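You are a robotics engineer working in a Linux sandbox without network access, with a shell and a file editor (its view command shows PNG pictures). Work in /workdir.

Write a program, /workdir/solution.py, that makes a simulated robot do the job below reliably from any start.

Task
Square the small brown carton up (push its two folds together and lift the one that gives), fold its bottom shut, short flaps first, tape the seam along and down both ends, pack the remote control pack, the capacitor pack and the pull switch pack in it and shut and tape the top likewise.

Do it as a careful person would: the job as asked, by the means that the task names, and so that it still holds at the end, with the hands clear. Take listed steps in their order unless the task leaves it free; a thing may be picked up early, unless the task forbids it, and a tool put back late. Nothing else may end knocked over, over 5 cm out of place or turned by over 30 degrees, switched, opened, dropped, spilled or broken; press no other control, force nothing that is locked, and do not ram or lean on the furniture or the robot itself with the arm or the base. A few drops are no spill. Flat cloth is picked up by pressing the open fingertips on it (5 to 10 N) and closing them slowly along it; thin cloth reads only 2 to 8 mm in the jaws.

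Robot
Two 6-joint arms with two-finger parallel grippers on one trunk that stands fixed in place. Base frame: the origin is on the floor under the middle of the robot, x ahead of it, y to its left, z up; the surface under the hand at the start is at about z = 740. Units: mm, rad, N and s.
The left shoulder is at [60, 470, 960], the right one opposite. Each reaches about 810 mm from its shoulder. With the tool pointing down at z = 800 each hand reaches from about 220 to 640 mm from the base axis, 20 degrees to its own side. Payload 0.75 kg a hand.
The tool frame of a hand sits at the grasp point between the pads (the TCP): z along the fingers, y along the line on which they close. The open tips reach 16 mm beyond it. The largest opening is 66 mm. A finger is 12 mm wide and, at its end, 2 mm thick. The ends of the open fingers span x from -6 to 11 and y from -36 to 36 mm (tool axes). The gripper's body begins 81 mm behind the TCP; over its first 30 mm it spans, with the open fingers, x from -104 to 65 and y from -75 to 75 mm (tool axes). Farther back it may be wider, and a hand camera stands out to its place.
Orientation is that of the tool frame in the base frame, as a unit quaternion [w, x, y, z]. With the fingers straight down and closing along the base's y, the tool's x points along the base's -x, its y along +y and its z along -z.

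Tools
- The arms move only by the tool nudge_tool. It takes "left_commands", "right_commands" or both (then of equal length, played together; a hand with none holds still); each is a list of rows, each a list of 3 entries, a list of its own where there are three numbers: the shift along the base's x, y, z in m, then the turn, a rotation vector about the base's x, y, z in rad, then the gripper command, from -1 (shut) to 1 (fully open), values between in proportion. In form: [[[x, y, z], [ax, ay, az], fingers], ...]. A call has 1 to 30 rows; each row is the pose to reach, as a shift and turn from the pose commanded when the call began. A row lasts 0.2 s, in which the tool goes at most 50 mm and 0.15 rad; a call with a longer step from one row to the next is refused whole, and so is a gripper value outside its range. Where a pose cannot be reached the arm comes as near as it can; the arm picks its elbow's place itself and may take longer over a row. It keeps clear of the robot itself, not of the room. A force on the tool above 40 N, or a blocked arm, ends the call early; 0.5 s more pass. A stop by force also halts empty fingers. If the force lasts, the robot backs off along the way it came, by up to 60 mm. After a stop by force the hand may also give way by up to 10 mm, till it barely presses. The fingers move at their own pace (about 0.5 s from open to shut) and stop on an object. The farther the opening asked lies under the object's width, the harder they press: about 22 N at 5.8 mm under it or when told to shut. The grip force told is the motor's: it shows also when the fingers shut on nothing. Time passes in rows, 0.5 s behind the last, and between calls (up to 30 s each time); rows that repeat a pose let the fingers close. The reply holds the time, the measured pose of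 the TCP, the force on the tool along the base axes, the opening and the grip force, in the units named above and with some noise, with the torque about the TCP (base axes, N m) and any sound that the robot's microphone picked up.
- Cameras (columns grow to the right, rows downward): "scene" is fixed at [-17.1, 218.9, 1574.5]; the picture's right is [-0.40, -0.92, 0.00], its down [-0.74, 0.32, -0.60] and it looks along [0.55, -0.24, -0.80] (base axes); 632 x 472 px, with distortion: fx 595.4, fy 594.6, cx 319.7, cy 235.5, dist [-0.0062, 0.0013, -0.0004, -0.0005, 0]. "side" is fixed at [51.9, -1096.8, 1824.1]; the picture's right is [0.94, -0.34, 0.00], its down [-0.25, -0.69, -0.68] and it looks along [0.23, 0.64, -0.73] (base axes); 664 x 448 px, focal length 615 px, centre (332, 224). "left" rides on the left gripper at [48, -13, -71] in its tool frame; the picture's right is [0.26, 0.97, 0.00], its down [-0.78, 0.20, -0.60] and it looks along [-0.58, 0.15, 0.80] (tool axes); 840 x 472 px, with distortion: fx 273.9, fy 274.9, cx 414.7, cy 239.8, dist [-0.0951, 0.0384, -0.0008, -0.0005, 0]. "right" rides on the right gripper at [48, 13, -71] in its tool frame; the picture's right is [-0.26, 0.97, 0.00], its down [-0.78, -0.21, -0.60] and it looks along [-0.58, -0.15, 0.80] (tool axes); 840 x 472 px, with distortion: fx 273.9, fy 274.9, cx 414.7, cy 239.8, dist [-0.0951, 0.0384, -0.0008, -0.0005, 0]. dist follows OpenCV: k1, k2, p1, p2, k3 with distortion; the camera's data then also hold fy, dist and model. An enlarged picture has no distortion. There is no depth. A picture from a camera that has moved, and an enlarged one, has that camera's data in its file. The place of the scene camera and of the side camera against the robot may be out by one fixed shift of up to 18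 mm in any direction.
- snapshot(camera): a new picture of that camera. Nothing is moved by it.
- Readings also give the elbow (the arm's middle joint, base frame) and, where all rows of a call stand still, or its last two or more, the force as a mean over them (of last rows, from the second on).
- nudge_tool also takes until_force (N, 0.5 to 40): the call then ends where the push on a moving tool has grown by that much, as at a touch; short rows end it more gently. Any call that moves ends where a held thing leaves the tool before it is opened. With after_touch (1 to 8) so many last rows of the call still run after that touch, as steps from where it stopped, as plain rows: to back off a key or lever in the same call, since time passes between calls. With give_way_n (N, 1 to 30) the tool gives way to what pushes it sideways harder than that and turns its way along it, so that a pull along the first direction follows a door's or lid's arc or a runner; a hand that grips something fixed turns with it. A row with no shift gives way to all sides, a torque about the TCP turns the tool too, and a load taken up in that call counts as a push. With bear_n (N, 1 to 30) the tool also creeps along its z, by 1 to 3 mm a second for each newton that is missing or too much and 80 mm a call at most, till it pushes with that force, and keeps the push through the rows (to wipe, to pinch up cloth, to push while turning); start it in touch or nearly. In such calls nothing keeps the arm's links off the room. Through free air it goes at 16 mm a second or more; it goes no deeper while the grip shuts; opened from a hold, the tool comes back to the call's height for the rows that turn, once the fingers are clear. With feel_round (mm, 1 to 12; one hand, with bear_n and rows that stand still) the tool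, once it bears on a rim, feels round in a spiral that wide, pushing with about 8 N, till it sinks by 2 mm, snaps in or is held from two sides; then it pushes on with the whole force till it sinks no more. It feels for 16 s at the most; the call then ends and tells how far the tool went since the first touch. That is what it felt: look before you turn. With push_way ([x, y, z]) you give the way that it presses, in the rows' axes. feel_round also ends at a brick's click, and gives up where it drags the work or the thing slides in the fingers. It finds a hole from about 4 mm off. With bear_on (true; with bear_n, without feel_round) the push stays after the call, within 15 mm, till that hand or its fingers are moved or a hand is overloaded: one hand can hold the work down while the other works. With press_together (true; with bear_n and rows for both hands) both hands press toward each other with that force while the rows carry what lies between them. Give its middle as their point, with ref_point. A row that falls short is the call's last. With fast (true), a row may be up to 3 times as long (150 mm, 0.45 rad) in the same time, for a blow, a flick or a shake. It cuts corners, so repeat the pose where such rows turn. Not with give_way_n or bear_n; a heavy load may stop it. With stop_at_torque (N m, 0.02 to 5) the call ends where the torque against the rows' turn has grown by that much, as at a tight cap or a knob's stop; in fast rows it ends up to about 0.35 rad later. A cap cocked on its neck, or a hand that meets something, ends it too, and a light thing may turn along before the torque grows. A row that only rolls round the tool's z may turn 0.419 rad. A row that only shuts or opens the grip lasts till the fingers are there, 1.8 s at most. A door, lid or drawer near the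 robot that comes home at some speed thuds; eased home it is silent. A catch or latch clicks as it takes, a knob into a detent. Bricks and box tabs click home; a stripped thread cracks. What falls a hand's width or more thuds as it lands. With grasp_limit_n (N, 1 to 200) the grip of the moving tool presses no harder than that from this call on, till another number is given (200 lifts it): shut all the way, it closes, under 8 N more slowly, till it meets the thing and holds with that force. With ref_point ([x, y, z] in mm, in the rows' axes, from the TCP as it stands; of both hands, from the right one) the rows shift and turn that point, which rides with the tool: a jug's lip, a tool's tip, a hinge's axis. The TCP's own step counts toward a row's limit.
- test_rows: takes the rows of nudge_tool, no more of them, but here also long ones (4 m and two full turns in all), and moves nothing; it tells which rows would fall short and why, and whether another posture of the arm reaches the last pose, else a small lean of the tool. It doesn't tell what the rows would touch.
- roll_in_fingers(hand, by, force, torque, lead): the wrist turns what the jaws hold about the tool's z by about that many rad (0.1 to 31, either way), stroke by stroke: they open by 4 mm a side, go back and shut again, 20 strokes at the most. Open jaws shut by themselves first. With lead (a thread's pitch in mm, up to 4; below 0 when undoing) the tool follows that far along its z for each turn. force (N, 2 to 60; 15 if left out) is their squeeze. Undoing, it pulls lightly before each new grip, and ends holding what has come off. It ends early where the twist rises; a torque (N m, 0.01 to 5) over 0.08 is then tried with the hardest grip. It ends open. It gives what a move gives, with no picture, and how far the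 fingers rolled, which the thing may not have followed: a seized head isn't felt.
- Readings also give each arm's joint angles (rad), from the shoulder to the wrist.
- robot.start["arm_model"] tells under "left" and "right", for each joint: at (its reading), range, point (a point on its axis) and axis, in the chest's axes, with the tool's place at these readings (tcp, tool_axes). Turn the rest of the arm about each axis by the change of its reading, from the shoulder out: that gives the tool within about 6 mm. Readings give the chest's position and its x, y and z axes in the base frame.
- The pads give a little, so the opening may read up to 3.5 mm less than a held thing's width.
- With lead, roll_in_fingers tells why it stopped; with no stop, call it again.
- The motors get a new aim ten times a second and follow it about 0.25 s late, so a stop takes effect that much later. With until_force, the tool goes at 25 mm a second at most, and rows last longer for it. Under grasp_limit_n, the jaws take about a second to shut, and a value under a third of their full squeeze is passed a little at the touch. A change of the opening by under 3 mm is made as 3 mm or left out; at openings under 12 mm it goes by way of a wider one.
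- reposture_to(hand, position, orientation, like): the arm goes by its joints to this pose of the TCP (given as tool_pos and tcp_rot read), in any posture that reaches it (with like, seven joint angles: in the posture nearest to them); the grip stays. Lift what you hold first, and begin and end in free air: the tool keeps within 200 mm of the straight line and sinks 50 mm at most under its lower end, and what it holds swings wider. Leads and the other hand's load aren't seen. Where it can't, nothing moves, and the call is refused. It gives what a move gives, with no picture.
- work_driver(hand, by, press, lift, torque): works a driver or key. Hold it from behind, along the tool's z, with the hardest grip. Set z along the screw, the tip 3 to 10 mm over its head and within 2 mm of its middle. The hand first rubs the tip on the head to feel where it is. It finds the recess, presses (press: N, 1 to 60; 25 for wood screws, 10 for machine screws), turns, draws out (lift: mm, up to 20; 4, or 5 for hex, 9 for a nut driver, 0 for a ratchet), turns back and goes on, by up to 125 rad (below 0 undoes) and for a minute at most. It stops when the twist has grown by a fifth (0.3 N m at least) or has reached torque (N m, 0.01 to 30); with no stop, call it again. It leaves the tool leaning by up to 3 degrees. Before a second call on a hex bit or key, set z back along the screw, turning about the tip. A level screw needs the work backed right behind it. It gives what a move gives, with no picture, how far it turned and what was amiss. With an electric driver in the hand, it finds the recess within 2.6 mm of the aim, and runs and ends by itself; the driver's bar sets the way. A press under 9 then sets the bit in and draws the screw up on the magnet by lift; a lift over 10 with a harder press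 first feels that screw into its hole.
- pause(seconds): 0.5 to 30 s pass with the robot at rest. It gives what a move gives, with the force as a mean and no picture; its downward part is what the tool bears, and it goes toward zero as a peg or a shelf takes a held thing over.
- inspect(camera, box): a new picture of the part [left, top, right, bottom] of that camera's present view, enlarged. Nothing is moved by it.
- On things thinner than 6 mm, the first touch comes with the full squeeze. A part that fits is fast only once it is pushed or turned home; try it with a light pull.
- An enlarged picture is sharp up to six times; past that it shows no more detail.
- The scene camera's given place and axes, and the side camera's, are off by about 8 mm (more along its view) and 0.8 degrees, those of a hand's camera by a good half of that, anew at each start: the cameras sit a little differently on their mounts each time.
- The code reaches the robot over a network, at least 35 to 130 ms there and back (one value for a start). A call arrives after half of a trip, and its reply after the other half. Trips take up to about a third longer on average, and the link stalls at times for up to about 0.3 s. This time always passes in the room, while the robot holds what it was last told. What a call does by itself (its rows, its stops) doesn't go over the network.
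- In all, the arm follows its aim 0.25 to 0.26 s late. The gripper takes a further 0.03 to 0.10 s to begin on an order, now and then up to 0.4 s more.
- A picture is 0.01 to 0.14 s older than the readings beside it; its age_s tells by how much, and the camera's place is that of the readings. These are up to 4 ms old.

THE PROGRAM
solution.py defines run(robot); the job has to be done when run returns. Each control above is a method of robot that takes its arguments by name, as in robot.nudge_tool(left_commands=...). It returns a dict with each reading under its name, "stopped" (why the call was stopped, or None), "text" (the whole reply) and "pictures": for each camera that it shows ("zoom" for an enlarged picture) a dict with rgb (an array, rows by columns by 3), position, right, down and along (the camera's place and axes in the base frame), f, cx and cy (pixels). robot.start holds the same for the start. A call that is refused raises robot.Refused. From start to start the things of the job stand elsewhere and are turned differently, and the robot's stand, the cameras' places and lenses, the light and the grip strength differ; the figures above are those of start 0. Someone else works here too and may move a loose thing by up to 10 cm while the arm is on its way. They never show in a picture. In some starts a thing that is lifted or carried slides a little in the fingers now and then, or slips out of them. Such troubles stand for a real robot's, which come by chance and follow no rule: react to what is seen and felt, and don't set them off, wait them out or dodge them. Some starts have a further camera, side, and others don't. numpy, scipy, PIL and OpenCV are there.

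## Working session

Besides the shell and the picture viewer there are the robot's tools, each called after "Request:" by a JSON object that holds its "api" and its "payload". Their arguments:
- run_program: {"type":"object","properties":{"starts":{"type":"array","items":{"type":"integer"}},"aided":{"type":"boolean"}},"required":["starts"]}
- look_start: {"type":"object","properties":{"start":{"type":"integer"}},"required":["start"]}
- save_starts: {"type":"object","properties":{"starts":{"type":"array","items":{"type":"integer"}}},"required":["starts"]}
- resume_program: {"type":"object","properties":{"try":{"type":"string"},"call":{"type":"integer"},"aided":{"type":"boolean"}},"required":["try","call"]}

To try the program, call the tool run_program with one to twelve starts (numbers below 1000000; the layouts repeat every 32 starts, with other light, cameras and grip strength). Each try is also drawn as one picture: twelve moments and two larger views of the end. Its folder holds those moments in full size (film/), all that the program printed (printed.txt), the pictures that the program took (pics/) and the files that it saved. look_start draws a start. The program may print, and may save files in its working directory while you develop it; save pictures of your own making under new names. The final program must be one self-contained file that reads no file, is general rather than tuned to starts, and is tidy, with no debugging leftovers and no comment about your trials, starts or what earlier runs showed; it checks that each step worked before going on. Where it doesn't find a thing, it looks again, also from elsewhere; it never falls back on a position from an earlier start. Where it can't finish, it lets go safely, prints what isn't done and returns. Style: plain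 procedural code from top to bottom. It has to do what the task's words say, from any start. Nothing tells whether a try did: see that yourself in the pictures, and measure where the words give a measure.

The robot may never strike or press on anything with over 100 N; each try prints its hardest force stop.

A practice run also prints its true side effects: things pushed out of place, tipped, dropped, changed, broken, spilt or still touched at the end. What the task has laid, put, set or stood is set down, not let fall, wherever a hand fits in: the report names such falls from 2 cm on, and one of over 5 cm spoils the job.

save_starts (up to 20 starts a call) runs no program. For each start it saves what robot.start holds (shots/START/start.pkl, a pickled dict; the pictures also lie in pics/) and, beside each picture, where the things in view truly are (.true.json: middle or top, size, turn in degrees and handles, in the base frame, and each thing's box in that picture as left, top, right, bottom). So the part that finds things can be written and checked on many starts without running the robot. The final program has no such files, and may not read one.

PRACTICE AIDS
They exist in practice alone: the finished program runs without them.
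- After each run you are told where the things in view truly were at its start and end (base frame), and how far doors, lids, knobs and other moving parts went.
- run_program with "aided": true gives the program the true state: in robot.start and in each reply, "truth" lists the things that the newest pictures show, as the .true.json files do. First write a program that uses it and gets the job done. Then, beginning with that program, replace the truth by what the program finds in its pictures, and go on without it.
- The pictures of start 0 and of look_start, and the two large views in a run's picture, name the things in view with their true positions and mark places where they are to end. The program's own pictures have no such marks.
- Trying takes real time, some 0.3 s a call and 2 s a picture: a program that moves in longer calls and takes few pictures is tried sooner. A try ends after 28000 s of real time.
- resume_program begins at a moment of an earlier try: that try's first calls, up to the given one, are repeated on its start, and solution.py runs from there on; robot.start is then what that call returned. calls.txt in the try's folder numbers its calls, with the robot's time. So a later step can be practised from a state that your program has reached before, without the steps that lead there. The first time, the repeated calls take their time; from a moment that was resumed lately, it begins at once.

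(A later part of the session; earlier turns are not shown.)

Request:
{"api": "run_program", "payload": {"starts": [216,224,225,226,227,228,231,232,233,234,235,236]}}

```text
start 216: the program ran to its end; ended at 1612 s after 856 calls; force stops 2, the hardest at 40 N; side effects: none; picture: runs/128_start216/film.png
truly, at the start (base frame, mm): small brown carton middle [378.0, 115.0, 742.0], turned -90.0 degrees; remote control pack middle [573.0, -40.0, 755.0], turned -91.0 degrees; small brown carton inside top [333.0, 115.0, 818.0], turned -90.0 degrees; capacitor pack middle [573.0, -215.0, 759.0], turned -88.0 degrees; pull switch pack middle [483.0, -225.0, 757.0], turned -91.0 degrees; small brown carton left bottom flap middle [293.0, 150.0, 748.0], turned to 0.0 degrees (shut 90.0, open 0.0); small brown carton left wall middle [378.0, 150.0, 748.0], turned to 2.0 degrees (shut 90.0, open 0.0); small brown carton front bottom flap middle [289.0, 115.0, 742.0], turned to 0.0 degrees (shut 90.0, open 0.0); small brown carton back bottom flap middle [289.0, -35.0, 751.0], turned to 0.0 degrees (shut 90.0, open 0.0); small brown carton back wall middle [378.0, -35.0, 751.0], turned to 178.0 degrees (shut 90.0, open 0.0); small brown carton left top flap middle [463.0, 150.0, 748.0], turned to 0.0 degrees (shut 90.0, open 0.0); small brown carton front top flap middle [467.0, 115.0, 742.0], turned to 0.0 degrees (shut 90.0, open 0.0); small brown carton back top flap middle [467.0, -35.0, 751.0], turned to 0.0 degrees (shut 90.0, open 0.0); red tape gun middle [418.0, 355.0, 769.0], turned 10.0 degrees; carton leaflet middle [738.0, 60.0, 873.0], turned -90.0 degrees
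truly, at the end (base frame, mm): small brown carton middle [383.0, -47.0, 792.0], turned -147.0 degrees; remote control pack middle [383.0, 4.0, 762.0], turned -145.0 degrees; small brown carton inside top [341.0, 18.0, 748.0], turned -147.0 degrees; capacitor pack middle [368.0, 83.0, 766.0], turned -147.0 degrees; pull switch pack middle [295.0, 35.0, 764.0], turned -146.0 degrees; red tape gun middle [416.0, 354.0, 769.0], turned 10.0 degrees; small brown carton back top flap middle [311.0, 64.0, 875.0], turned to 33.9 degrees (shut 90.0, open 0.0); small brown carton front top flap middle [404.0, -79.0, 847.0], turned to -83.7 degrees (shut 90.0, open 0.0); small brown carton left top flap middle [403.0, 58.0, 842.0], turned to 85.2 degrees (shut 90.0, open 0.0); small brown carton back wall middle [300.0, 82.0, 792.0], turned to 90.0 degrees (shut 90.0, open 0.0); small brown carton left wall middle [435.0, 79.0, 792.0], turned to 90.0 degrees (shut 90.0, open 0.0); small brown carton right top flap middle [279.0, -22.0, 842.0], turned to 85.1 degrees (shut 90.0, open 0.0); small brown carton right wall middle [247.0, -43.0, 792.0], turned to 90.0 degrees (shut 90.0, open 0.0); small brown carton left bottom flap middle [403.0, 58.0, 745.0], turned to 89.7 degrees (shut 90.0, open 0.0); small brown carton back bottom flap middle [320.0, 50.0, 742.0], turned to 90.0 degrees (shut 90.0, open 0.0); small brown carton right bottom flap middle [280.0, -22.0, 745.0], turned to 89.7 degrees (shut 90.0, open 0.0)
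truly, parts that move: small brown carton left bottom flap turns from 90 (shut) to 0 (open) degrees: 0 at the start, -1.4 to 141 on the way, 89.7 at the end; small brown carton left wall turns from 90 (shut) to 0 (open) degrees: 2 at the start, 2 to 135 on the way, 90 at the end; small brown carton front bottom flap turns from 90 (shut) to 0 (open) degrees: 0 at the start, -0.1 to 90.4 on the way, 90 at the end; small brown carton back bottom flap turns from 90 (shut) to 0 (open) degrees: 0 at the start, 0 to 90.4 on the way, 90 at the end; small brown carton back wall turns from 90 (shut) to 0 (open) degrees: 178 at the start, 45 to 178 on the way, 90 at the end; small brown carton left top flap turns from 90 (shut) to 0 (open) degrees: 0 at the start, -4.4 to 134.4 on the way, 85.2 at the end; small brown carton front top flap turns from 90 (shut) to 0 (open) degrees: 0 at the start, -143.3 to 1.1 on the way, -83.7 at the end; small brown carton back top flap turns from 90 (shut) to 0 (open) degrees: 0 at the start, -129.4 to 91.3 on the way, 33.9 at the end
While trying to tape the seam: the tape gun does not hang in the hand as it should
While trying to tape the seam: the tape did not stick
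While trying to tape the seam: the tape did not stick
While trying to tape the seam: the left arm cannot reach [606. 184. 935.]
While freeing the hands: an arm was stopped: stopped in row 4 (left hand): the force on the tool passed its limit at 40 N (the readings are from after the stop); the commanded pose is now the measured one
While trying to tape the seam: the left arm cannot reach [606. 186. 935.]
While freeing the hands: an arm was stopped: stopped in row 4 (left hand): the force on the tool passed its limit at 40 N (the readings are from after the stop); the commanded pose is now the measured one
While trying to tape the seam: the tape did not stick
Stopped: could not tape the seam. Not done: shut and tape its top.

start 224: the program ran to its end; ended at 876 s after 453 calls; force stops 0; side effects: none; picture: runs/128_start224/film.png
truly, at the start (base frame, mm): remote control pack middle [645.0, -129.0, 755.0], turned -82.0 degrees; small brown carton inside top [372.0, 52.0, 818.0], turned -75.0 degrees; capacitor pack middle [635.0, -303.0, 759.0], turned -115.0 degrees; pull switch pack middle [533.0, -262.0, 757.0], turned -92.0 degrees; small brown carton left bottom flap middle [324.0, 76.0, 748.0], turned to 0.0 degrees (shut 90.0, open 0.0); small brown carton left wall middle [406.0, 98.0, 748.0], turned to 2.0 degrees (shut 90.0, open 0.0); small brown carton front bottom flap middle [329.0, 41.0, 742.0], turned to 0.0 degrees (shut 90.0, open 0.0); small brown carton left top flap middle [488.0, 119.0, 748.0], turned to 0.0 degrees (shut 90.0, open 0.0); small brown carton front top flap middle [500.0, 87.0, 742.0], turned to 0.0 degrees (shut 90.0, open 0.0); small brown carton back bottom flap middle [368.0, -104.0, 751.0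], turned to 0.0 degrees (shut 90.0, open 0.0); small brown carton back wall middle [453.0, -81.0, 751.0], turned to 178.0 degrees (shut 90.0, open 0.0); red tape gun middle [422.0, 311.0, 769.0], turned 9.0 degrees; small brown carton right wall middle [463.0, -115.0, 744.0], turned to 2.0 degrees (shut 90.0, open 0.0); small brown carton back top flap middle [539.0, -58.0, 751.0], turned to 0.0 degrees (shut 90.0, open 0.0)
truly, at the end (base frame, mm): small brown carton middle [402.0, -52.0, 792.0], turned -136.0 degrees; remote control pack middle [388.0, -4.0, 762.0], turned -135.0 degrees; small brown carton inside top [349.0, 3.0, 748.0], turned -136.0 degrees; capacitor pack middle [366.0, 64.0, 766.0], turned -136.0 degrees; pull switch pack middle [294.0, 3.0, 764.0], turned -136.0 degrees; red tape gun middle [418.0, 309.0, 769.0], turned 9.0 degrees; small brown carton left top flap middle [402.0, 53.0, 839.0], turned to 90.0 degrees (shut 90.0, open 0.0); small brown carton right top flap middle [294.0, -48.0, 839.0], turned to 90.0 degrees (shut 90.0, open 0.0); small brown carton back top flap middle [320.0, 29.0, 843.0], turned to 90.3 degrees (shut 90.0, open 0.0); small brown carton left wall middle [429.0, 80.0, 792.0], turned to 88.8 degrees (shut 90.0, open 0.0); small brown carton right wall middle [267.0, -75.0, 792.0], turned to 88.8 degrees (shut 90.0, open 0.0); small brown carton front top flap middle [376.0, -25.0, 843.0], turned to 90.3 degrees (shut 90.0, open 0.0); small brown carton back wall middle [294.0, 57.0, 792.0], turned to 91.2 degrees (shut 90.0, open 0.0); small brown carton left bottom flap middle [401.0, 53.0, 745.0], turned to 89.7 degrees (shut 90.0, open 0.0); small brown carton back bottom flap middle [320.0, 29.0, 742.0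], turned to 90.0 degrees (shut 90.0, open 0.0); small brown carton front bottom flap middle [376.0, -25.0, 742.0], turned to 90.0 degrees (shut 90.0, open 0.0)
truly, parts that move: small brown carton left bottom flap turns from 90 (shut) to 0 (open) degrees: 0 at the start, 0 to 141 on the way, 89.7 at the end; small brown carton left wall turns from 90 (shut) to 0 (open) degrees: 2 at the start, 2 to 135 on the way, 88.8 at the end; small brown carton front bottom flap turns from 90 (shut) to 0 (open) degrees: 0 at the start, -0.4 to 90.5 on the way, 90 at the end; small brown carton left top flap turns from 90 (shut) to 0 (open) degrees: 0 at the start, -1.9 to 134.3 on the way, 90 at the end; small brown carton front top flap turns from 90 (shut) to 0 (open) degrees: 0 at the start, -135.7 to 90.4 on the way, 90.3 at the end; small brown carton back bottom flap turns from 90 (shut) to 0 (open) degrees: 0 at the start, -0.1 to 90.5 on the way, 90 at the end; small brown carton back wall turns from 90 (shut) to 0 (open) degrees: 178 at the start, 45 to 178 on the way, 91.2 at the end; small brown carton right wall turns from 90 (shut) to 0 (open) degrees: 2 at the start, 2 to 135 on the way, 88.8 at the end

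start 225: the program ran to its end; ended at 933 s after 491 calls; force stops 0; side effects: none; picture: runs/128_start225/film.png
truly, at the start (base frame, mm): remote control pack middle [558.0, -69.0, 755.0], turned -88.0 degrees; small brown carton inside top [288.0, -11.0, 818.0], turned -69.0 degrees; capacitor pack middle [568.0, -230.0, 759.0], turned -74.0 degrees; pull switch pack middle [455.0, -309.0, 757.0], turned -99.0 degrees; small brown carton left top flap middle [396.0, 69.0, 748.0], turned to 0.0 degrees (shut 90.0, open 0.0); small brown carton left wall middle [317.0, 38.0, 748.0], turned to 2.0 degrees (shut 90.0, open 0.0); small brown carton front top flap middle [412.0, 38.0, 742.0], turned to 0.0 degrees (shut 90.0, open 0.0); small brown carton back wall middle [385.0, -134.0, 751.0], turned to 178.0 degrees (shut 90.0, open 0.0); small brown carton back bottom flap middle [302.0, -166.0, 751.0], turned to 0.0 degrees (shut 90.0, open 0.0); small brown carton left bottom flap middle [238.0, 7.0, 748.0], turned to 0.0 degrees (shut 90.0, open 0.0); small brown carton front bottom flap middle [247.0, -27.0, 742.0], turned to 0.0 degrees (shut 90.0, open 0.0); small brown carton back top flap middle [467.0, -101.0, 751.0], turned to 0.0 degrees (shut 90.0, open 0.0); red tape gun middle [406.0, 301.0, 769.0], turned 13.0 degrees; blue plug middle [604.0, -508.0, 746.0], turned 179.0 degrees; green plug middle [640.0, -508.0, 746.0], turned 179.0 degrees; carton leaflet middle [731.0, 47.0, 873.0], turned -94.0 degrees
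truly, at the end (base frame, mm): small brown carton middle [407.0, -55.0, 792.0], turned -138.0 degrees; remote control pack middle [397.0, -7.0, 762.0], turned -145.0 degrees; small brown carton inside top [357.0, 3.0, 748.0], turned -138.0 degrees; capacitor pack middle [377.0, 65.0, 766.0], turned -138.0 degrees; pull switch pack middle [306.0, 8.0, 764.0], turned -139.0 degrees; red tape gun middle [405.0, 301.0, 769.0], turned 13.0 degrees; small brown carton right top flap middle [300.0, -46.0, 839.0], turned to 90.0 degrees (shut 90.0, open 0.0); small brown carton left top flap middle [411.0, 51.0, 839.0], turned to 90.0 degrees (shut 90.0, open 0.0); small brown carton right wall middle [272.0, -72.0, 792.0], turned to 89.0 degrees (shut 90.0, open 0.0); small brown carton front top flap middle [382.0, -26.0, 843.0], turned to 90.3 degrees (shut 90.0, open 0.0); small brown carton back top flap middle [329.0, 30.0, 843.0], turned to 90.3 degrees (shut 90.0, open 0.0); small brown carton left wall middle [439.0, 77.0, 792.0], turned to 89.0 degrees (shut 90.0, open 0.0); small brown carton back wall middle [304.0, 59.0, 792.0], turned to 91.0 degrees (shut 90.0, open 0.0); small brown carton left bottom flap middle [411.0, 51.0, 745.0], turned to 89.7 degrees (shut 90.0, open 0.0); small brown carton front bottom flap middle [382.0, -26.0, 742.0], turned to 90.0 degrees (shut 90.0, open 0.0); small brown carton back bottom flap middle [329.0, 30.0, 742.0], turned to 90.0 degrees (shut 90.0, open 0.0)
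truly, parts that move: small brown carton left top flap turns from 90 (shut) to 0 (open) degrees: 0 at the start, -4.3 to 134.4 on the way, 90 at the end; small brown carton left wall turns from 90 (shut) to 0 (open) degrees: 2 at the start, 2 to 135 on the way, 89 at the end; small brown carton front top flap turns from 90 (shut) to 0 (open) degrees: 0 at the start, -133.2 to 90.3 on the way, 90.3 at the end; small brown carton back wall turns from 90 (shut) to 0 (open) degrees: 178 at the start, 45 to 178 on the way, 91 at the end; small brown carton back bottom flap turns from 90 (shut) to 0 (open) degrees: 0 at the start, 0 to 90.4 on the way, 90 at the end; small brown carton left bottom flap turns from 90 (shut) to 0 (open) degrees: 0 at the start, 0 to 141.7 on the way, 89.7 at the end; small brown carton front bottom flap turns from 90 (shut) to 0 (open) degrees: 0 at the start, 0 to 90.4 on the way, 90 at the end; small brown carton back top flap turns from 90 (shut) to 0 (open) degrees: 0 at the start, -127.9 to 90.4 on the way, 90.3 at the end

start 226: the program ran to its end; ended at 921 s after 485 calls; force stops 0; side effects: none; picture: runs/128_start226/film.png
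truly, at the start (base frame, mm): small brown carton middle [393.0, 30.0, 742.0], turned -92.0 degrees; remote control pack middle [560.0, -170.0, 755.0], turned -112.0 degrees; small brown carton inside top [349.0, 31.0, 818.0], turned -92.0 degrees; capacitor pack middle [584.0, -300.0, 759.0], turned -99.0 degrees; pull switch pack middle [496.0, -300.0, 757.0], turned -83.0 degrees; small brown carton left bottom flap middle [310.0, 68.0, 748.0], turned to 0.0 degrees (shut 90.0, open 0.0); small brown carton left wall middle [395.0, 65.0, 748.0], turned to 2.0 degrees (shut 90.0, open 0.0); small brown carton front bottom flap middle [304.0, 33.0, 742.0], turned to 0.0 degrees (shut 90.0, open 0.0); small brown carton left top flap middle [479.0, 61.0, 748.0], turned to 0.0 degrees (shut 90.0, open 0.0); small brown carton front top flap middle [482.0, 26.0, 742.0], turned to 0.0 degrees (shut 90.0, open 0.0); red tape gun middle [404.0, 278.0, 769.0], turned 25.0 degrees; small brown carton back bottom flap middle [298.0, -116.0, 751.0], turned to 0.0 degrees (shut 90.0, open 0.0); small brown carton back wall middle [387.0, -120.0, 751.0], turned to 178.0 degrees (shut 90.0, open 0.0); small brown carton right bottom flap middle [300.0, -152.0, 744.0], turned to -0.0 degrees (shut 90.0, open 0.0); small brown carton right wall middle [385.0, -156.0, 744.0], turned to 2.0 degrees (shut 90.0, open 0.0); small brown carton back top flap middle [475.0, -124.0, 751.0], turned to 0.0 degrees (shut 90.0, open 0.0)
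truly, at the end (base frame, mm): small brown carton middle [404.0, -59.0, 792.0], turned -138.0 degrees; remote control pack middle [392.0, -11.0, 762.0], turned -140.0 degrees; small brown carton inside top [352.0, -1.0, 748.0], turned -138.0 degrees; capacitor pack middle [372.0, 58.0, 766.0], turned -137.0 degrees; pull switch pack middle [303.0, 4.0, 764.0], turned -138.0 degrees; red tape gun middle [399.0, 278.0, 769.0], turned 25.0 degrees; small brown carton right top flap middle [296.0, -51.0, 839.0], turned to 90.3 degrees (shut 90.0, open 0.0); small brown carton front top flap middle [378.0, -30.0, 843.0], turned to 90.3 degrees (shut 90.0, open 0.0); small brown carton left top flap middle [407.0, 47.0, 839.0], turned to 90.2 degrees (shut 90.0, open 0.0); small brown carton right wall middle [268.0, -76.0, 792.0], turned to 89.2 degrees (shut 90.0, open 0.0); small brown carton back top flap middle [325.0, 26.0, 843.0], turned to 90.3 degrees (shut 90.0, open 0.0); small brown carton left wall middle [435.0, 73.0, 792.0], turned to 89.2 degrees (shut 90.0, open 0.0); small brown carton back wall middle [300.0, 55.0, 792.0], turned to 90.8 degrees (shut 90.0, open 0.0); small brown carton right bottom flap middle [296.0, -51.0, 745.0], turned to 89.7 degrees (shut 90.0, open 0.0); small brown carton left bottom flap middle [407.0, 47.0, 745.0], turned to 89.7 degrees (shut 90.0, open 0.0); small brown carton front bottom flap middle [378.0, -30.0, 742.0], turned to 90.0 degrees (shut 90.0, open 0.0)
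truly, parts that move: small brown carton left bottom flap turns from 90 (shut) to 0 (open) degrees: 0 at the start, -1.2 to 140.4 on the way, 89.7 at the end; small brown carton left wall turns from 90 (shut) to 0 (open) degrees: 2 at the start, 2 to 135 on the way, 89.2 at the end; small brown carton front bottom flap turns from 90 (shut) to 0 (open) degrees: 0 at the start, 0 to 90.4 on the way, 90 at the end; small brown carton left top flap turns from 90 (shut) to 0 (open) degrees: 0 at the start, -4.1 to 134.5 on the way, 90.2 at the end; small brown carton front top flap turns from 90 (shut) to 0 (open) degrees: 0 at the start, -134.1 to 90.4 on the way, 90.3 at the end; small brown carton back bottom flap turns from 90 (shut) to 0 (open) degrees: 0 at the start, 0 to 90.4 on the way, 90 at the end; small brown carton back wall turns from 90 (shut) to 0 (open) degrees: 178 at the start, 45 to 178 on the way, 90.8 at the end; small brown carton right bottom flap turns from 90 (shut) to 0 (open) degrees: -0 at the start, -2.4 to 140.3 on the way, 89.7 at the end

start 227: the program ran to its end; ended at 865 s after 450 calls; force stops 0; side effects: none; picture: runs/128_start227/film.png
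truly, at the start (base frame, mm): small brown carton middle [393.0, 56.0, 742.0], turned -94.0 degrees; remote control pack middle [608.0, -99.0, 755.0], turned -98.0 degrees; small brown carton inside top [348.0, 59.0, 818.0], turned -94.0 degrees; capacitor pack middle [630.0, -277.0, 759.0], turned -101.0 degrees; pull switch pack middle [512.0, -262.0, 757.0], turned -91.0 degrees; small brown carton right wall middle [380.0, -129.0, 744.0], turned to 2.0 degrees (shut 90.0, open 0.0); small brown carton back wall middle [382.0, -94.0, 751.0], turned to 178.0 degrees (shut 90.0, open 0.0); small brown carton right top flap middle [465.0, -134.0, 744.0], turned to -0.0 degrees (shut 90.0, open 0.0); small brown carton right bottom flap middle [295.0, -123.0, 744.0], turned to -0.0 degrees (shut 90.0, open 0.0); small brown carton back top flap middle [471.0, -100.0, 751.0], turned to 0.0 degrees (shut 90.0, open 0.0); small brown carton back bottom flap middle [294.0, -87.0, 751.0], turned to 0.0 degrees (shut 90.0, open 0.0); small brown carton left bottom flap middle [310.0, 97.0, 748.0], turned to 0.0 degrees (shut 90.0, open 0.0); small brown carton left wall middle [395.0, 91.0, 748.0], turned to 2.0 degrees (shut 90.0, open 0.0); small brown carton front bottom flap middle [304.0, 62.0, 742.0], turned to 0.0 degrees (shut 90.0, open 0.0); small brown carton left top flap middle [480.0, 85.0, 748.0], turned to 0.0 degrees (shut 90.0, open 0.0); small brown carton front top flap middle [481.0, 50.0, 742.0], turned to 0.0 degrees (shut 90.0, open 0.0)
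truly, at the end (base frame, mm): small brown carton middle [406.0, -54.0, 792.0], turned -137.0 degrees; remote control pack middle [394.0, -8.0, 762.0], turned -142.0 degrees; small brown carton inside top [354.0, 2.0, 748.0], turned -137.0 degrees; capacitor pack middle [369.0, 61.0, 766.0], turned -135.0 degrees; pull switch pack middle [302.0, 5.0, 764.0], turned -134.0 degrees; red tape gun middle [448.0, 316.0, 769.0], turned -1.0 degrees; small brown carton right top flap middle [299.0, -49.0, 839.0], turned to 90.0 degrees (shut 90.0, open 0.0); small brown carton left top flap middle [407.0, 51.0, 839.0], turned to 90.0 degrees (shut 90.0, open 0.0); small brown carton right wall middle [271.0, -75.0, 792.0], turned to 89.0 degrees (shut 90.0, open 0.0); small brown carton front top flap middle [380.0, -26.0, 843.0], turned to 90.3 degrees (shut 90.0, open 0.0); small brown carton back top flap middle [325.0, 29.0, 843.0], turned to 90.3 degrees (shut 90.0, open 0.0); small brown carton left wall middle [434.0, 78.0, 792.0], turned to 89.0 degrees (shut 90.0, open 0.0); small brown carton back wall middle [299.0, 56.0, 792.0], turned to 91.0 degrees (shut 90.0, open 0.0); small brown carton right bottom flap middle [299.0, -49.0, 745.0], turned to 89.7 degrees (shut 90.0, open 0.0); small brown carton left bottom flap middle [407.0, 51.0, 745.0], turned to 89.7 degrees (shut 90.0, open 0.0); small brown carton back bottom flap middle [325.0, 29.0, 742.0], turned to 90.0 degrees (shut 90.0, open 0.0)
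truly, parts that move: small brown carton right wall turns from 90 (shut) to 0 (open) degrees: 2 at the start, 2 to 135 on the way, 89 at the end; small brown carton back wall turns from 90 (shut) to 0 (open) degrees: 178 at the start, 45 to 178 on the way, 91 at the end; small brown carton right top flap turns from 90 (shut) to 0 (open) degrees: -0 at the start, -4.8 to 138.8 on the way, 90 at the end; small brown carton right bottom flap turns from 90 (shut) to 0 (open) degrees: -0 at the start, -3.1 to 140.8 on the way, 89.7 at the end; small brown carton back top flap turns from 90 (shut) to 0 (open) degrees: 0 at the start, -128.6 to 90.4 on the way, 90.3 at the end; small brown carton back bottom flap turns from 90 (shut) to 0 (open) degrees: 0 at the start, 0 to 90.4 on the way, 90 at the end; small brown carton left bottom flap turns from 90 (shut) to 0 (open) degrees: 0 at the start, -1.4 to 140.7 on the way, 89.7 at the end; small brown carton left wall turns from 90 (shut) to 0 (open) degrees: 2 at the start, 2 to 135 on the way, 89 at the end

start 228: the program ran to its end; ended at 892 s after 468 calls; force stops 0; side effects: none; picture: runs/128_start228/film.png
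truly, at the start (base frame, mm): small brown carton middle [413.0, 74.0, 742.0], turned -87.0 degrees; remote control pack middle [602.0, -57.0, 755.0], turned -100.0 degrees; small brown carton inside top [368.0, 72.0, 818.0], turned -87.0 degrees; capacitor pack middle [609.0, -261.0, 759.0], turned -67.0 degrees; pull switch pack middle [466.0, -301.0, 757.0], turned -80.0 degrees; small brown carton right wall middle [423.0, -111.0, 744.0], turned to 2.0 degrees (shut 90.0, open 0.0); small brown carton back bottom flap middle [332.0, -81.0, 751.0], turned to 0.0 degrees (shut 90.0, open 0.0); small brown carton back wall middle [421.0, -76.0, 751.0], turned to 178.0 degrees (shut 90.0, open 0.0); small brown carton back top flap middle [510.0, -71.0, 751.0], turned to 0.0 degrees (shut 90.0, open 0.0); small brown carton left bottom flap middle [326.0, 104.0, 748.0], turned to 0.0 degrees (shut 90.0, open 0.0); small brown carton front bottom flap middle [324.0, 69.0, 742.0], turned to 0.0 degrees (shut 90.0, open 0.0); small brown carton left wall middle [411.0, 109.0, 748.0], turned to 2.0 degrees (shut 90.0, open 0.0); small brown carton front top flap middle [501.0, 79.0, 742.0], turned to 0.0 degrees (shut 90.0, open 0.0); small brown carton left top flap middle [496.0, 114.0, 748.0], turned to 0.0 degrees (shut 90.0, open 0.0); red tape gun middle [409.0, 312.0, 769.0], turned 16.0 degrees
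truly, at the end (base frame, mm): small brown carton middle [396.0, -52.0, 792.0], turned -139.0 degrees; remote control pack middle [388.0, -3.0, 762.0], turned -140.0 degrees; small brown carton inside top [346.0, 6.0, 748.0], turned -139.0 degrees; capacitor pack middle [366.0, 66.0, 766.0], turned -138.0 degrees; pull switch pack middle [295.0, 12.0, 764.0], turned -139.0 degrees; red tape gun middle [406.0, 312.0, 769.0], turned 16.0 degrees; small brown carton left top flap middle [401.0, 53.0, 839.0], turned to 90.0 degrees (shut 90.0, open 0.0); small brown carton right top flap middle [289.0, -42.0, 839.0], turned to 90.0 degrees (shut 90.0, open 0.0); small brown carton back top flap middle [319.0, 34.0, 843.0], turned to 90.3 degrees (shut 90.0, open 0.0); small brown carton front top flap middle [371.0, -23.0, 843.0], turned to 90.3 degrees (shut 90.0, open 0.0); small brown carton left wall middle [430.0, 78.0, 792.0], turned to 89.0 degrees (shut 90.0, open 0.0); small brown carton back wall middle [294.0, 63.0, 792.0], turned to 91.0 degrees (shut 90.0, open 0.0); small brown carton right wall middle [260.0, -67.0, 792.0], turned to 89.0 degrees (shut 90.0, open 0.0); small brown carton left bottom flap middle [401.0, 53.0, 745.0], turned to 89.7 degrees (shut 90.0, open 0.0); small brown carton back bottom flap middle [319.0, 34.0, 742.0], turned to 90.0 degrees (shut 90.0, open 0.0); small brown carton front bottom flap middle [371.0, -23.0, 742.0], turned to 90.0 degrees (shut 90.0, open 0.0)
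truly, parts that move: small brown carton right wall turns from 90 (shut) to 0 (open) degrees: 2 at the start, 2 to 135 on the way, 89 at the end; small brown carton back bottom flap turns from 90 (shut) to 0 (open) degrees: 0 at the start, 0 to 90.4 on the way, 90 at the end; small brown carton back wall turns from 90 (shut) to 0 (open) degrees: 178 at the start, 45 to 178 on the way, 91 at the end; small brown carton back top flap turns from 90 (shut) to 0 (open) degrees: 0 at the start, -130.5 to 90.3 on the way, 90.3 at the end; small brown carton left bottom flap turns from 90 (shut) to 0 (open) degrees: 0 at the start, 0 to 140.2 on the way, 89.7 at the end; small brown carton front bottom flap turns from 90 (shut) to 0 (open) degrees: 0 at the start, 0 to 90.4 on the way, 90 at the end; small brown carton left wall turns from 90 (shut) to 0 (open) degrees: 2 at the start, 2 to 135 on the way, 89 at the end; small brown carton front top flap turns from 90 (shut) to 0 (open) degrees: 0 at the start, -133.1 to 90.3 on the way, 90.3 at the end

start 231: the program ran to its end; ended at 948 s after 475 calls; force stops 0; side effects: none; picture: runs/128_start231/film.png
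truly, at the start (base frame, mm): small brown carton middle [332.0, 122.0, 742.0], turned -79.0 degrees; remote control pack middle [564.0, 16.0, 755.0], turned -88.0 degrees; small brown carton inside top [288.0, 114.0, 818.0], turned -79.0 degrees; capacitor pack middle [598.0, -169.0, 759.0], turned -100.0 degrees; pull switch pack middle [490.0, -164.0, 757.0], turned -102.0 degrees; small brown carton back wall middle [360.0, -25.0, 751.0], turned to 178.0 degrees (shut 90.0, open 0.0); small brown carton back top flap middle [447.0, -9.0, 751.0], turned to 0.0 degrees (shut 90.0, open 0.0); small brown carton back bottom flap middle [272.0, -41.0, 751.0], turned to 0.0 degrees (shut 90.0, open 0.0); small brown carton left wall middle [326.0, 157.0, 748.0], turned to 2.0 degrees (shut 90.0, open 0.0); small brown carton left bottom flap middle [242.0, 141.0, 748.0], turned to 0.0 degrees (shut 90.0, open 0.0); small brown carton left top flap middle [409.0, 172.0, 748.0], turned to 0.0 degrees (shut 90.0, open 0.0); small brown carton front bottom flap middle [245.0, 106.0, 742.0], turned to 0.0 degrees (shut 90.0, open 0.0); small brown carton front top flap middle [419.0, 138.0, 742.0], turned to 0.0 degrees (shut 90.0, open 0.0); blue plug middle [604.0, -408.0, 746.0], turned 179.0 degrees; red tape gun middle [432.0, 411.0, 769.0], turned 17.0 degrees; green plug middle [640.0, -408.0, 746.0], turned 179.0 degrees
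truly, at the end (base frame, mm): small brown carton middle [407.0, -55.0, 792.0], turned -136.0 degrees; remote control pack middle [360.0, -37.0, 762.0], turned -139.0 degrees; small brown carton inside top [354.0, 0.0, 748.0], turned -136.0 degrees; capacitor pack middle [369.0, 60.0, 766.0], turned -137.0 degrees; pull switch pack middle [299.0, 0.0, 764.0], turned -137.0 degrees; red tape gun middle [428.0, 411.0, 769.0], turned 18.0 degrees; small brown carton right top flap middle [299.0, -51.0, 839.0], turned to 90.0 degrees (shut 90.0, open 0.0); small brown carton right wall middle [272.0, -78.0, 792.0], turned to 89.0 degrees (shut 90.0, open 0.0); small brown carton left top flap middle [406.0, 50.0, 839.0], turned to 90.0 degrees (shut 90.0, open 0.0); small brown carton front top flap middle [380.0, -27.0, 843.0], turned to 90.3 degrees (shut 90.0, open 0.0); small brown carton back top flap middle [325.0, 27.0, 843.0], turned to 90.3 degrees (shut 90.0, open 0.0); small brown carton left wall middle [433.0, 77.0, 792.0], turned to 89.0 degrees (shut 90.0, open 0.0); small brown carton back wall middle [299.0, 54.0, 792.0], turned to 91.0 degrees (shut 90.0, open 0.0); blue plug middle [604.0, -408.0, 746.0], turned 179.0 degrees; small brown carton left bottom flap middle [406.0, 50.0, 745.0], turned to 89.7 degrees (shut 90.0, open 0.0); small brown carton front bottom flap middle [380.0, -27.0, 742.0], turned to 90.0 degrees (shut 90.0, open 0.0)
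truly, parts that move: small brown carton back wall turns from 90 (shut) to 0 (open) degrees: 178 at the start, 45 to 178 on the way, 91 at the end; small brown carton back top flap turns from 90 (shut) to 0 (open) degrees: 0 at the start, -127.2 to 90.4 on the way, 90.3 at the end; small brown carton back bottom flap turns from 90 (shut) to 0 (open) degrees: 0 at the start, 0 to 90.4 on the way, 90 at the end; small brown carton left wall turns from 90 (shut) to 0 (open) degrees: 2 at the start, 2 to 135 on the way, 89 at the end; small brown carton left bottom flap turns from 90 (shut) to 0 (open) degrees: 0 at the start, -1.6 to 141.3 on the way, 89.7 at the end; small brown carton left top flap turns from 90 (shut) to 0 (open) degrees: 0 at the start, -4.7 to 134.5 on the way, 90 at the end; small brown carton front bottom flap turns from 90 (shut) to 0 (open) degrees: 0 at the start, 0 to 90.4 on the way, 90 at the end; small brown carton front top flap turns from 90 (shut) to 0 (open) degrees: 0 at the start, -134.4 to 90.4 on the way, 90.3 at the end

start 232: the program ran to its end; ended at 956 s after 480 calls; force stops 0; side effects: none; picture: runs/128_start232/film.png
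truly, at the start (base frame, mm): small brown carton middle [417.0, 63.0, 742.0], turned -98.0 degrees; remote control pack middle [571.0, -67.0, 755.0], turned -87.0 degrees; small brown carton inside top [373.0, 69.0, 818.0], turned -98.0 degrees; capacitor pack middle [565.0, -237.0, 759.0], turned -79.0 degrees; pull switch pack middle [446.0, -291.0, 757.0], turned -82.0 degrees; small brown carton left bottom flap middle [337.0, 110.0, 748.0], turned to 0.0 degrees (shut 90.0, open 0.0); small brown carton front bottom flap middle [329.0, 75.0, 742.0], turned to 0.0 degrees (shut 90.0, open 0.0); small brown carton left wall middle [422.0, 98.0, 748.0], turned to 2.0 degrees (shut 90.0, open 0.0); small brown carton right bottom flap middle [307.0, -108.0, 744.0], turned to -0.0 degrees (shut 90.0, open 0.0); small brown carton back bottom flap middle [308.0, -73.0, 751.0], turned to 0.0 degrees (shut 90.0, open 0.0); small brown carton right wall middle [391.0, -120.0, 744.0], turned to 2.0 degrees (shut 90.0, open 0.0); small brown carton back wall middle [396.0, -85.0, 751.0], turned to 178.0 degrees (shut 90.0, open 0.0); small brown carton left top flap middle [506.0, 86.0, 748.0], turned to 0.0 degrees (shut 90.0, open 0.0); small brown carton front top flap middle [505.0, 51.0, 742.0], turned to 0.0 degrees (shut 90.0, open 0.0); small brown carton right top flap middle [476.0, -132.0, 744.0], turned to -0.0 degrees (shut 90.0, open 0.0); small brown carton back top flap middle [484.0, -97.0, 751.0], turned to 0.0 degrees (shut 90.0, open 0.0)
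truly, at the end (base frame, mm): small brown carton middle [406.0, -52.0, 792.0], turned -141.0 degrees; remote control pack middle [399.0, -4.0, 762.0], turned -136.0 degrees; small brown carton inside top [358.0, 7.0, 748.0], turned -141.0 degrees; capacitor pack middle [384.0, 71.0, 766.0], turned -138.0 degrees; pull switch pack middle [311.0, 16.0, 764.0], turned -140.0 degrees; red tape gun middle [421.0, 331.0, 769.0], turned 0.0 degrees; small brown carton left top flap middle [414.0, 53.0, 839.0], turned to 90.0 degrees (shut 90.0, open 0.0); small brown carton right top flap middle [299.0, -39.0, 839.0], turned to 90.0 degrees (shut 90.0, open 0.0); small brown carton back top flap middle [332.0, 36.0, 843.0], turned to 90.3 degrees (shut 90.0, open 0.0); small brown carton back wall middle [308.0, 66.0, 792.0], turned to 90.8 degrees (shut 90.0, open 0.0); small brown carton front top flap middle [382.0, -23.0, 843.0], turned to 90.3 degrees (shut 90.0, open 0.0); small brown carton left wall middle [444.0, 77.0, 792.0], turned to 89.2 degrees (shut 90.0, open 0.0); small brown carton right wall middle [270.0, -63.0, 792.0], turned to 89.2 degrees (shut 90.0, open 0.0); small brown carton left bottom flap middle [414.0, 53.0, 745.0], turned to 89.7 degrees (shut 90.0, open 0.0); small brown carton back bottom flap middle [332.0, 36.0, 742.0], turned to 90.0 degrees (shut 90.0, open 0.0); small brown carton front bottom flap middle [382.0, -23.0, 742.0], turned to 90.0 degrees (shut 90.0, open 0.0)
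truly, parts that move: small brown carton left bottom flap turns from 90 (shut) to 0 (open) degrees: 0 at the start, -0.2 to 140.7 on the way, 89.7 at the end; small brown carton front bottom flap turns from 90 (shut) to 0 (open) degrees: 0 at the start, 0 to 90.4 on the way, 90 at the end; small brown carton left wall turns from 90 (shut) to 0 (open) degrees: 2 at the start, 2 to 135 on the way, 89.2 at the end; small brown carton right bottom flap turns from 90 (shut) to 0 (open) degrees: -0 at the start, -3.8 to 140.8 on the way, 89.7 at the end; small brown carton back bottom flap turns from 90 (shut) to 0 (open) degrees: 0 at the start, 0 to 90.4 on the way, 90 at the end; small brown carton right wall turns from 90 (shut) to 0 (open) degrees: 2 at the start, 2 to 135 on the way, 89.2 at the end; small brown carton back wall turns from 90 (shut) to 0 (open) degrees: 178 at the start, 45 to 178 on the way, 90.8 at the end; small brown carton left top flap turns from 90 (shut) to 0 (open) degrees: 0 at the start, -4 to 134.4 on the way, 90 at the end

start 233: the program ran to its end; ended at 979 s after 502 calls; force stops 0; side effects: none; picture: runs/128_start233/film.png
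truly, at the start (base frame, mm): small brown carton middle [325.0, 56.0, 742.0], turned -99.0 degrees; remote control pack middle [562.0, -74.0, 755.0], turned -103.0 degrees; small brown carton inside top [281.0, 63.0, 818.0], turned -99.0 degrees; capacitor pack middle [568.0, -217.0, 759.0], turned -89.0 degrees; pull switch pack middle [481.0, -212.0, 757.0], turned -90.0 degrees; small brown carton left wall middle [331.0, 91.0, 748.0], turned to 2.0 degrees (shut 90.0, open 0.0); small brown carton left bottom flap middle [247.0, 104.0, 748.0], turned to 0.0 degrees (shut 90.0, open 0.0); small brown carton left top flap middle [415.0, 78.0, 748.0], turned to 0.0 degrees (shut 90.0, open 0.0); small brown carton front bottom flap middle [238.0, 70.0, 742.0], turned to 0.0 degrees (shut 90.0, open 0.0); small brown carton front top flap middle [413.0, 43.0, 742.0], turned to 0.0 degrees (shut 90.0, open 0.0); small brown carton right top flap middle [381.0, -139.0, 744.0], turned to -0.0 degrees (shut 90.0, open 0.0); small brown carton back top flap middle [390.0, -105.0, 751.0], turned to 0.0 degrees (shut 90.0, open 0.0); red tape gun middle [401.0, 352.0, 769.0], turned 18.0 degrees; small brown carton back wall middle [303.0, -92.0, 751.0], turned to 178.0 degrees (shut 90.0, open 0.0); small brown carton back bottom flap middle [215.0, -78.0, 751.0], turned to 0.0 degrees (shut 90.0, open 0.0); blue plug middle [604.0, -458.0, 746.0], turned 179.0 degrees
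truly, at the end (base frame, mm): small brown carton middle [403.0, -54.0, 792.0], turned -138.0 degrees; remote control pack middle [394.0, -6.0, 762.0], turned -139.0 degrees; small brown carton inside top [352.0, 3.0, 748.0], turned -138.0 degrees; capacitor pack middle [373.0, 63.0, 766.0], turned -135.0 degrees; pull switch pack middle [302.0, 8.0, 764.0], turned -142.0 degrees; red tape gun middle [397.0, 351.0, 769.0], turned 19.0 degrees; small brown carton right top flap middle [296.0, -46.0, 839.0], turned to 90.2 degrees (shut 90.0, open 0.0); small brown carton left top flap middle [407.0, 51.0, 839.0], turned to 90.1 degrees (shut 90.0, open 0.0); small brown carton back top flap middle [325.0, 30.0, 843.0], turned to 90.3 degrees (shut 90.0, open 0.0); small brown carton right wall middle [268.0, -72.0, 792.0], turned to 89.2 degrees (shut 90.0, open 0.0); small brown carton front top flap middle [378.0, -26.0, 843.0], turned to 90.3 degrees (shut 90.0, open 0.0); small brown carton left wall middle [435.0, 77.0, 792.0], turned to 89.2 degrees (shut 90.0, open 0.0); small brown carton back wall middle [300.0, 59.0, 792.0], turned to 90.8 degrees (shut 90.0, open 0.0); small brown carton left bottom flap middle [407.0, 51.0, 745.0], turned to 89.7 degrees (shut 90.0, open 0.0); small brown carton back bottom flap middle [325.0, 30.0, 742.0], turned to 90.0 degrees (shut 90.0, open 0.0); small brown carton front bottom flap middle [378.0, -26.0, 742.0], turned to 90.0 degrees (shut 90.0, open 0.0)
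truly, parts that move: small brown carton left wall turns from 90 (shut) to 0 (open) degrees: 2 at the start, 2 to 135 on the way, 89.2 at the end; small brown carton left bottom flap turns from 90 (shut) to 0 (open) degrees: 0 at the start, -1.8 to 141.7 on the way, 89.7 at the end; small brown carton left top flap turns from 90 (shut) to 0 (open) degrees: 0 at the start, -3.1 to 134.5 on the way, 90.1 at the end; small brown carton front bottom flap turns from 90 (shut) to 0 (open) degrees: 0 at the start, -0.2 to 90.5 on the way, 90 at the end; small brown carton front top flap turns from 90 (shut) to 0 (open) degrees: 0 at the start, -134 to 90.4 on the way, 90.3 at the end; small brown carton right top flap turns from 90 (shut) to 0 (open) degrees: -0 at the start, -5.2 to 138.8 on the way, 90.2 at the end; small brown carton back top flap turns from 90 (shut) to 0 (open) degrees: 0 at the start, -130.5 to 90.5 on the way, 90.3 at the end; small brown carton back wall turns from 90 (shut) to 0 (open) degrees: 178 at the start, 45 to 178 on the way, 90.8 at the end

start 234: the program ran to its end; ended at 935 s after 476 calls; force stops 0; side effects: none; picture: runs/128_start234/film.png
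truly, at the start (base frame, mm): small brown carton middle [329.0, 128.0, 742.0], turned -81.0 degrees; remote control pack middle [557.0, 46.0, 755.0], turned -95.0 degrees; small brown carton inside top [284.0, 121.0, 818.0], turned -81.0 degrees; capacitor pack middle [559.0, -139.0, 759.0], turned -79.0 degrees; pull switch pack middle [468.0, -195.0, 757.0], turned -74.0 degrees; small brown carton left wall middle [323.0, 162.0, 748.0], turned to 2.0 degrees (shut 90.0, open 0.0); small brown carton left bottom flap middle [239.0, 149.0, 748.0], turned to 0.0 degrees (shut 90.0, open 0.0); small brown carton left top flap middle [407.0, 176.0, 748.0], turned to 0.0 degrees (shut 90.0, open 0.0); small brown carton front bottom flap middle [241.0, 114.0, 742.0], turned to 0.0 degrees (shut 90.0, open 0.0); small brown carton front top flap middle [416.0, 142.0, 742.0], turned to 0.0 degrees (shut 90.0, open 0.0); small brown carton back wall middle [352.0, -20.0, 751.0], turned to 178.0 degrees (shut 90.0, open 0.0); small brown carton back bottom flap middle [265.0, -34.0, 751.0], turned to 0.0 degrees (shut 90.0, open 0.0); small brown carton back top flap middle [440.0, -6.0, 751.0], turned to 0.0 degrees (shut 90.0, open 0.0); red tape gun middle [402.0, 418.0, 769.0], turned 19.0 degrees
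truly, at the end (base frame, mm): small brown carton middle [401.0, -56.0, 792.0], turned -139.0 degrees; remote control pack middle [353.0, -36.0, 762.0], turned -142.0 degrees; small brown carton inside top [351.0, 2.0, 748.0], turned -139.0 degrees; capacitor pack middle [374.0, 62.0, 766.0], turned -135.0 degrees; pull switch pack middle [296.0, 6.0, 764.0], turned -140.0 degrees; red tape gun middle [400.0, 417.0, 769.0], turned 19.0 degrees; small brown carton left top flap middle [406.0, 49.0, 839.0], turned to 90.0 degrees (shut 90.0, open 0.0); small brown carton back top flap middle [324.0, 30.0, 843.0], turned to 90.3 degrees (shut 90.0, open 0.0); small brown carton right top flap middle [294.0, -46.0, 839.0], turned to 90.0 degrees (shut 90.0, open 0.0); small brown carton back wall middle [299.0, 59.0, 792.0], turned to 90.9 degrees (shut 90.0, open 0.0); small brown carton left wall middle [434.0, 75.0, 792.0], turned to 89.1 degrees (shut 90.0, open 0.0); small brown carton right wall middle [265.0, -72.0, 792.0], turned to 89.1 degrees (shut 90.0, open 0.0); small brown carton front top flap middle [376.0, -27.0, 843.0], turned to 90.3 degrees (shut 90.0, open 0.0); small brown carton left bottom flap middle [406.0, 49.0, 745.0], turned to 89.7 degrees (shut 90.0, open 0.0); small brown carton back bottom flap middle [324.0, 30.0, 742.0], turned to 90.0 degrees (shut 90.0, open 0.0); blue plug middle [604.0, -408.0, 746.0], turned 179.0 degrees
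truly, parts that move: small brown carton left wall turns from 90 (shut) to 0 (open) degrees: 2 at the start, 2 to 135 on the way, 89.1 at the end; small brown carton left bottom flap turns from 90 (shut) to 0 (open) degrees: 0 at the start, -0.8 to 140.7 on the way, 89.7 at the end; small brown carton left top flap turns from 90 (shut) to 0 (open) degrees: 0 at the start, -3.6 to 134.4 on the way, 90 at the end; small brown carton front bottom flap turns from 90 (shut) to 0 (open) degrees: 0 at the start, 0 to 90.4 on the way, 90 at the end; small brown carton front top flap turns from 90 (shut) to 0 (open) degrees: 0 at the start, -133.6 to 90.3 on the way, 90.3 at the end; small brown carton back wall turns from 90 (shut) to 0 (open) degrees: 178 at the start, 45 to 178 on the way, 90.9 at the end; small brown carton back bottom flap turns from 90 (shut) to 0 (open) degrees: 0 at the start, 0 to 90.4 on the way, 90 at the end; small brown carton back top flap turns from 90 (shut) to 0 (open) degrees: 0 at the start, -129.5 to 90.4 on the way, 90.3 at the end

start 235: the program ran to its end; ended at 1253 s after 644 calls; force stops 0; side effects: none; picture: runs/128_start235/film.png
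truly, at the start (base frame, mm): small brown carton middle [413.0, 215.0, 742.0], turned -91.0 degrees; remote control pack middle [607.0, 71.0, 755.0], turned -99.0 degrees; small brown carton inside top [368.0, 216.0, 818.0], turned -91.0 degrees; capacitor pack middle [608.0, -130.0, 759.0], turned -96.0 degrees; pull switch pack middle [509.0, -156.0, 757.0], turned -96.0 degrees; small brown carton left bottom flap middle [329.0, 252.0, 748.0], turned to 0.0 degrees (shut 90.0, open 0.0); small brown carton left wall middle [414.0, 250.0, 748.0], turned to 2.0 degrees (shut 90.0, open 0.0); small brown carton front bottom flap middle [324.0, 217.0, 742.0], turned to 0.0 degrees (shut 90.0, open 0.0); small brown carton left top flap middle [499.0, 249.0, 748.0], turned to 0.0 degrees (shut 90.0, open 0.0); small brown carton right bottom flap middle [325.0, 32.0, 744.0], turned to -0.0 degrees (shut 90.0, open 0.0); small brown carton right wall middle [409.0, 30.0, 744.0], turned to 2.0 degrees (shut 90.0, open 0.0); small brown carton back bottom flap middle [321.0, 67.0, 751.0], turned to 0.0 degrees (shut 90.0, open 0.0); small brown carton front top flap middle [502.0, 213.0, 742.0], turned to 0.0 degrees (shut 90.0, open 0.0); small brown carton back wall middle [410.0, 65.0, 751.0], turned to 178.0 degrees (shut 90.0, open 0.0); red tape gun middle [456.0, 459.0, 769.0], turned 9.0 degrees; small brown carton right top flap middle [494.0, 29.0, 744.0], turned to -0.0 degrees (shut 90.0, open 0.0)
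truly, at the end (base frame, mm): small brown carton middle [414.0, -56.0, 792.0], turned -135.0 degrees; remote control pack middle [364.0, -42.0, 762.0], turned -140.0 degrees; small brown carton inside top [360.0, -1.0, 748.0], turned -135.0 degrees; capacitor pack middle [377.0, 62.0, 766.0], turned -125.0 degrees; pull switch pack middle [312.0, 4.0, 764.0], turned -135.0 degrees; red tape gun middle [455.0, 460.0, 769.0], turned 9.0 degrees; small brown carton right top flap middle [306.0, -54.0, 839.0], turned to 90.0 degrees (shut 90.0, open 0.0); small brown carton left top flap middle [411.0, 50.0, 839.0], turned to 90.0 degrees (shut 90.0, open 0.0); small brown carton right wall middle [280.0, -81.0, 792.0], turned to 89.0 degrees (shut 90.0, open 0.0); small brown carton front top flap middle [387.0, -29.0, 843.0], turned to 90.3 degrees (shut 90.0, open 0.0); small brown carton back top flap middle [331.0, 24.0, 843.0], turned to 90.3 degrees (shut 90.0, open 0.0); small brown carton left wall middle [438.0, 77.0, 792.0], turned to 89.0 degrees (shut 90.0, open 0.0); small brown carton back wall middle [304.0, 51.0, 792.0], turned to 91.0 degrees (shut 90.0, open 0.0); small brown carton right bottom flap middle [306.0, -54.0, 745.0], turned to 89.7 degrees (shut 90.0, open 0.0); small brown carton left bottom flap middle [411.0, 50.0, 745.0], turned to 89.7 degrees (shut 90.0, open 0.0); small brown carton back bottom flap middle [331.0, 24.0, 742.0], turned to 90.0 degrees (shut 90.0, open 0.0)
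truly, parts that move: small brown carton left bottom flap turns from 90 (shut) to 0 (open) degrees: 0 at the start, -2.7 to 141.1 on the way, 89.7 at the end; small brown carton left wall turns from 90 (shut) to 0 (open) degrees: 2 at the start, 2 to 135 on the way, 89 at the end; small brown carton front bottom flap turns from 90 (shut) to 0 (open) degrees: 0 at the start, 0 to 90.3 on the way, 90 at the end; small brown carton left top flap turns from 90 (shut) to 0 (open) degrees: 0 at the start, -4.3 to 134.4 on the way, 90 at the end; small brown carton right bottom flap turns from 90 (shut) to 0 (open) degrees: -0 at the start, -2.1 to 141.3 on the way, 89.7 at the end; small brown carton right wall turns from 90 (shut) to 0 (open) degrees: 2 at the start, 2 to 135 on the way, 89 at the end; small brown carton back bottom flap turns from 90 (shut) to 0 (open) degrees: 0 at the start, 0 to 90.3 on the way, 90 at the end; small brown carton front top flap turns from 90 (shut) to 0 (open) degrees: 0 at the start, -135.1 to 90.3 on the way, 90.3 at the end

start 236: the program ran to its end; ended at 967 s after 496 calls; force stops 0; side effects: none; picture: runs/128_start236/film.png
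truly, at the start (base frame, mm): small brown carton middle [414.0, 132.0, 742.0], turned -106.0 degrees; remote control pack middle [558.0, -71.0, 755.0], turned -90.0 degrees; small brown carton inside top [372.0, 144.0, 818.0], turned -106.0 degrees; capacitor pack middle [596.0, -249.0, 759.0], turned -61.0 degrees; pull switch pack middle [483.0, -245.0, 757.0], turned -115.0 degrees; small brown carton right wall middle [363.0, -46.0, 744.0], turned to 2.0 degrees (shut 90.0, open 0.0); small brown carton back wall middle [373.0, -12.0, 751.0], turned to 178.0 degrees (shut 90.0, open 0.0); small brown carton right bottom flap middle [281.0, -22.0, 744.0], turned to -0.0 degrees (shut 90.0, open 0.0); small brown carton left bottom flap middle [343.0, 189.0, 748.0], turned to 0.0 degrees (shut 90.0, open 0.0); small brown carton front bottom flap middle [329.0, 156.0, 742.0], turned to 0.0 degrees (shut 90.0, open 0.0); small brown carton back bottom flap middle [287.0, 12.0, 751.0], turned to 0.0 degrees (shut 90.0, open 0.0); small brown carton right top flap middle [444.0, -70.0, 744.0], turned to -0.0 degrees (shut 90.0, open 0.0); small brown carton back top flap middle [458.0, -37.0, 751.0], turned to 0.0 degrees (shut 90.0, open 0.0); small brown carton left wall middle [424.0, 165.0, 748.0], turned to 2.0 degrees (shut 90.0, open 0.0); small brown carton left top flap middle [506.0, 142.0, 748.0], turned to 0.0 degrees (shut 90.0, open 0.0); small brown carton front top flap middle [500.0, 107.0, 742.0], turned to 0.0 degrees (shut 90.0, open 0.0)
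truly, at the end (base frame, mm): small brown carton middle [403.0, -55.0, 792.0], turned -137.0 degrees; small brown carton inside top [351.0, 1.0, 748.0], turned -137.0 degrees; capacitor pack middle [370.0, 62.0, 766.0], turned -130.0 degrees; pull switch pack middle [301.0, 4.0, 764.0], turned -136.0 degrees; red tape gun middle [419.0, 378.0, 769.0], turned 12.0 degrees; small brown carton right top flap middle [295.0, -50.0, 839.0], turned to 90.3 degrees (shut 90.0, open 0.0); small brown carton left top flap middle [404.0, 50.0, 839.0], turned to 90.2 degrees (shut 90.0, open 0.0); small brown carton right wall middle [268.0, -76.0, 792.0], turned to 88.9 degrees (shut 90.0, open 0.0); small brown carton front top flap middle [377.0, -27.0, 843.0], turned to 90.3 degrees (shut 90.0, open 0.0); small brown carton back top flap middle [323.0, 28.0, 843.0], turned to 90.3 degrees (shut 90.0, open 0.0); small brown carton left wall middle [432.0, 76.0, 792.0], turned to 88.9 degrees (shut 90.0, open 0.0); small brown carton back wall middle [297.0, 56.0, 792.0], turned to 91.1 degrees (shut 90.0, open 0.0); small brown carton right bottom flap middle [295.0, -50.0, 745.0], turned to 89.7 degrees (shut 90.0, open 0.0); small brown carton left bottom flap middle [404.0, 50.0, 745.0], turned to 89.7 degrees (shut 90.0, open 0.0); small brown carton front bottom flap middle [377.0, -27.0, 742.0], turned to 90.0 degrees (shut 90.0, open 0.0); small brown carton back bottom flap middle [323.0, 28.0, 742.0], turned to 90.0 degrees (shut 90.0, open 0.0)
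truly, parts that move: small brown carton right wall turns from 90 (shut) to 0 (open) degrees: 2 at the start, 2 to 135 on the way, 88.9 at the end; small brown carton back wall turns from 90 (shut) to 0 (open) degrees: 178 at the start, 45 to 178 on the way, 91.1 at the end; small brown carton right bottom flap turns from 90 (shut) to 0 (open) degrees: -0 at the start, -1.8 to 140.5 on the way, 89.7 at the end; small brown carton left bottom flap turns from 90 (shut) to 0 (open) degrees: 0 at the start, -0.7 to 140.9 on the way, 89.7 at the end; small brown carton front bottom flap turns from 90 (shut) to 0 (open) degrees: 0 at the start, 0 to 90.5 on the way, 90 at the end; small brown carton back bottom flap turns from 90 (shut) to 0 (open) degrees: 0 at the start, 0 to 90.5 on the way, 90 at the end; small brown carton right top flap turns from 90 (shut) to 0 (open) degrees: -0 at the start, -4.4 to 138.7 on the way, 90.3 at the end; small brown carton back top flap turns from 90 (shut) to 0 (open) degrees: 0 at the start, -128.3 to 90.6 on the way, 90.3 at the end
```

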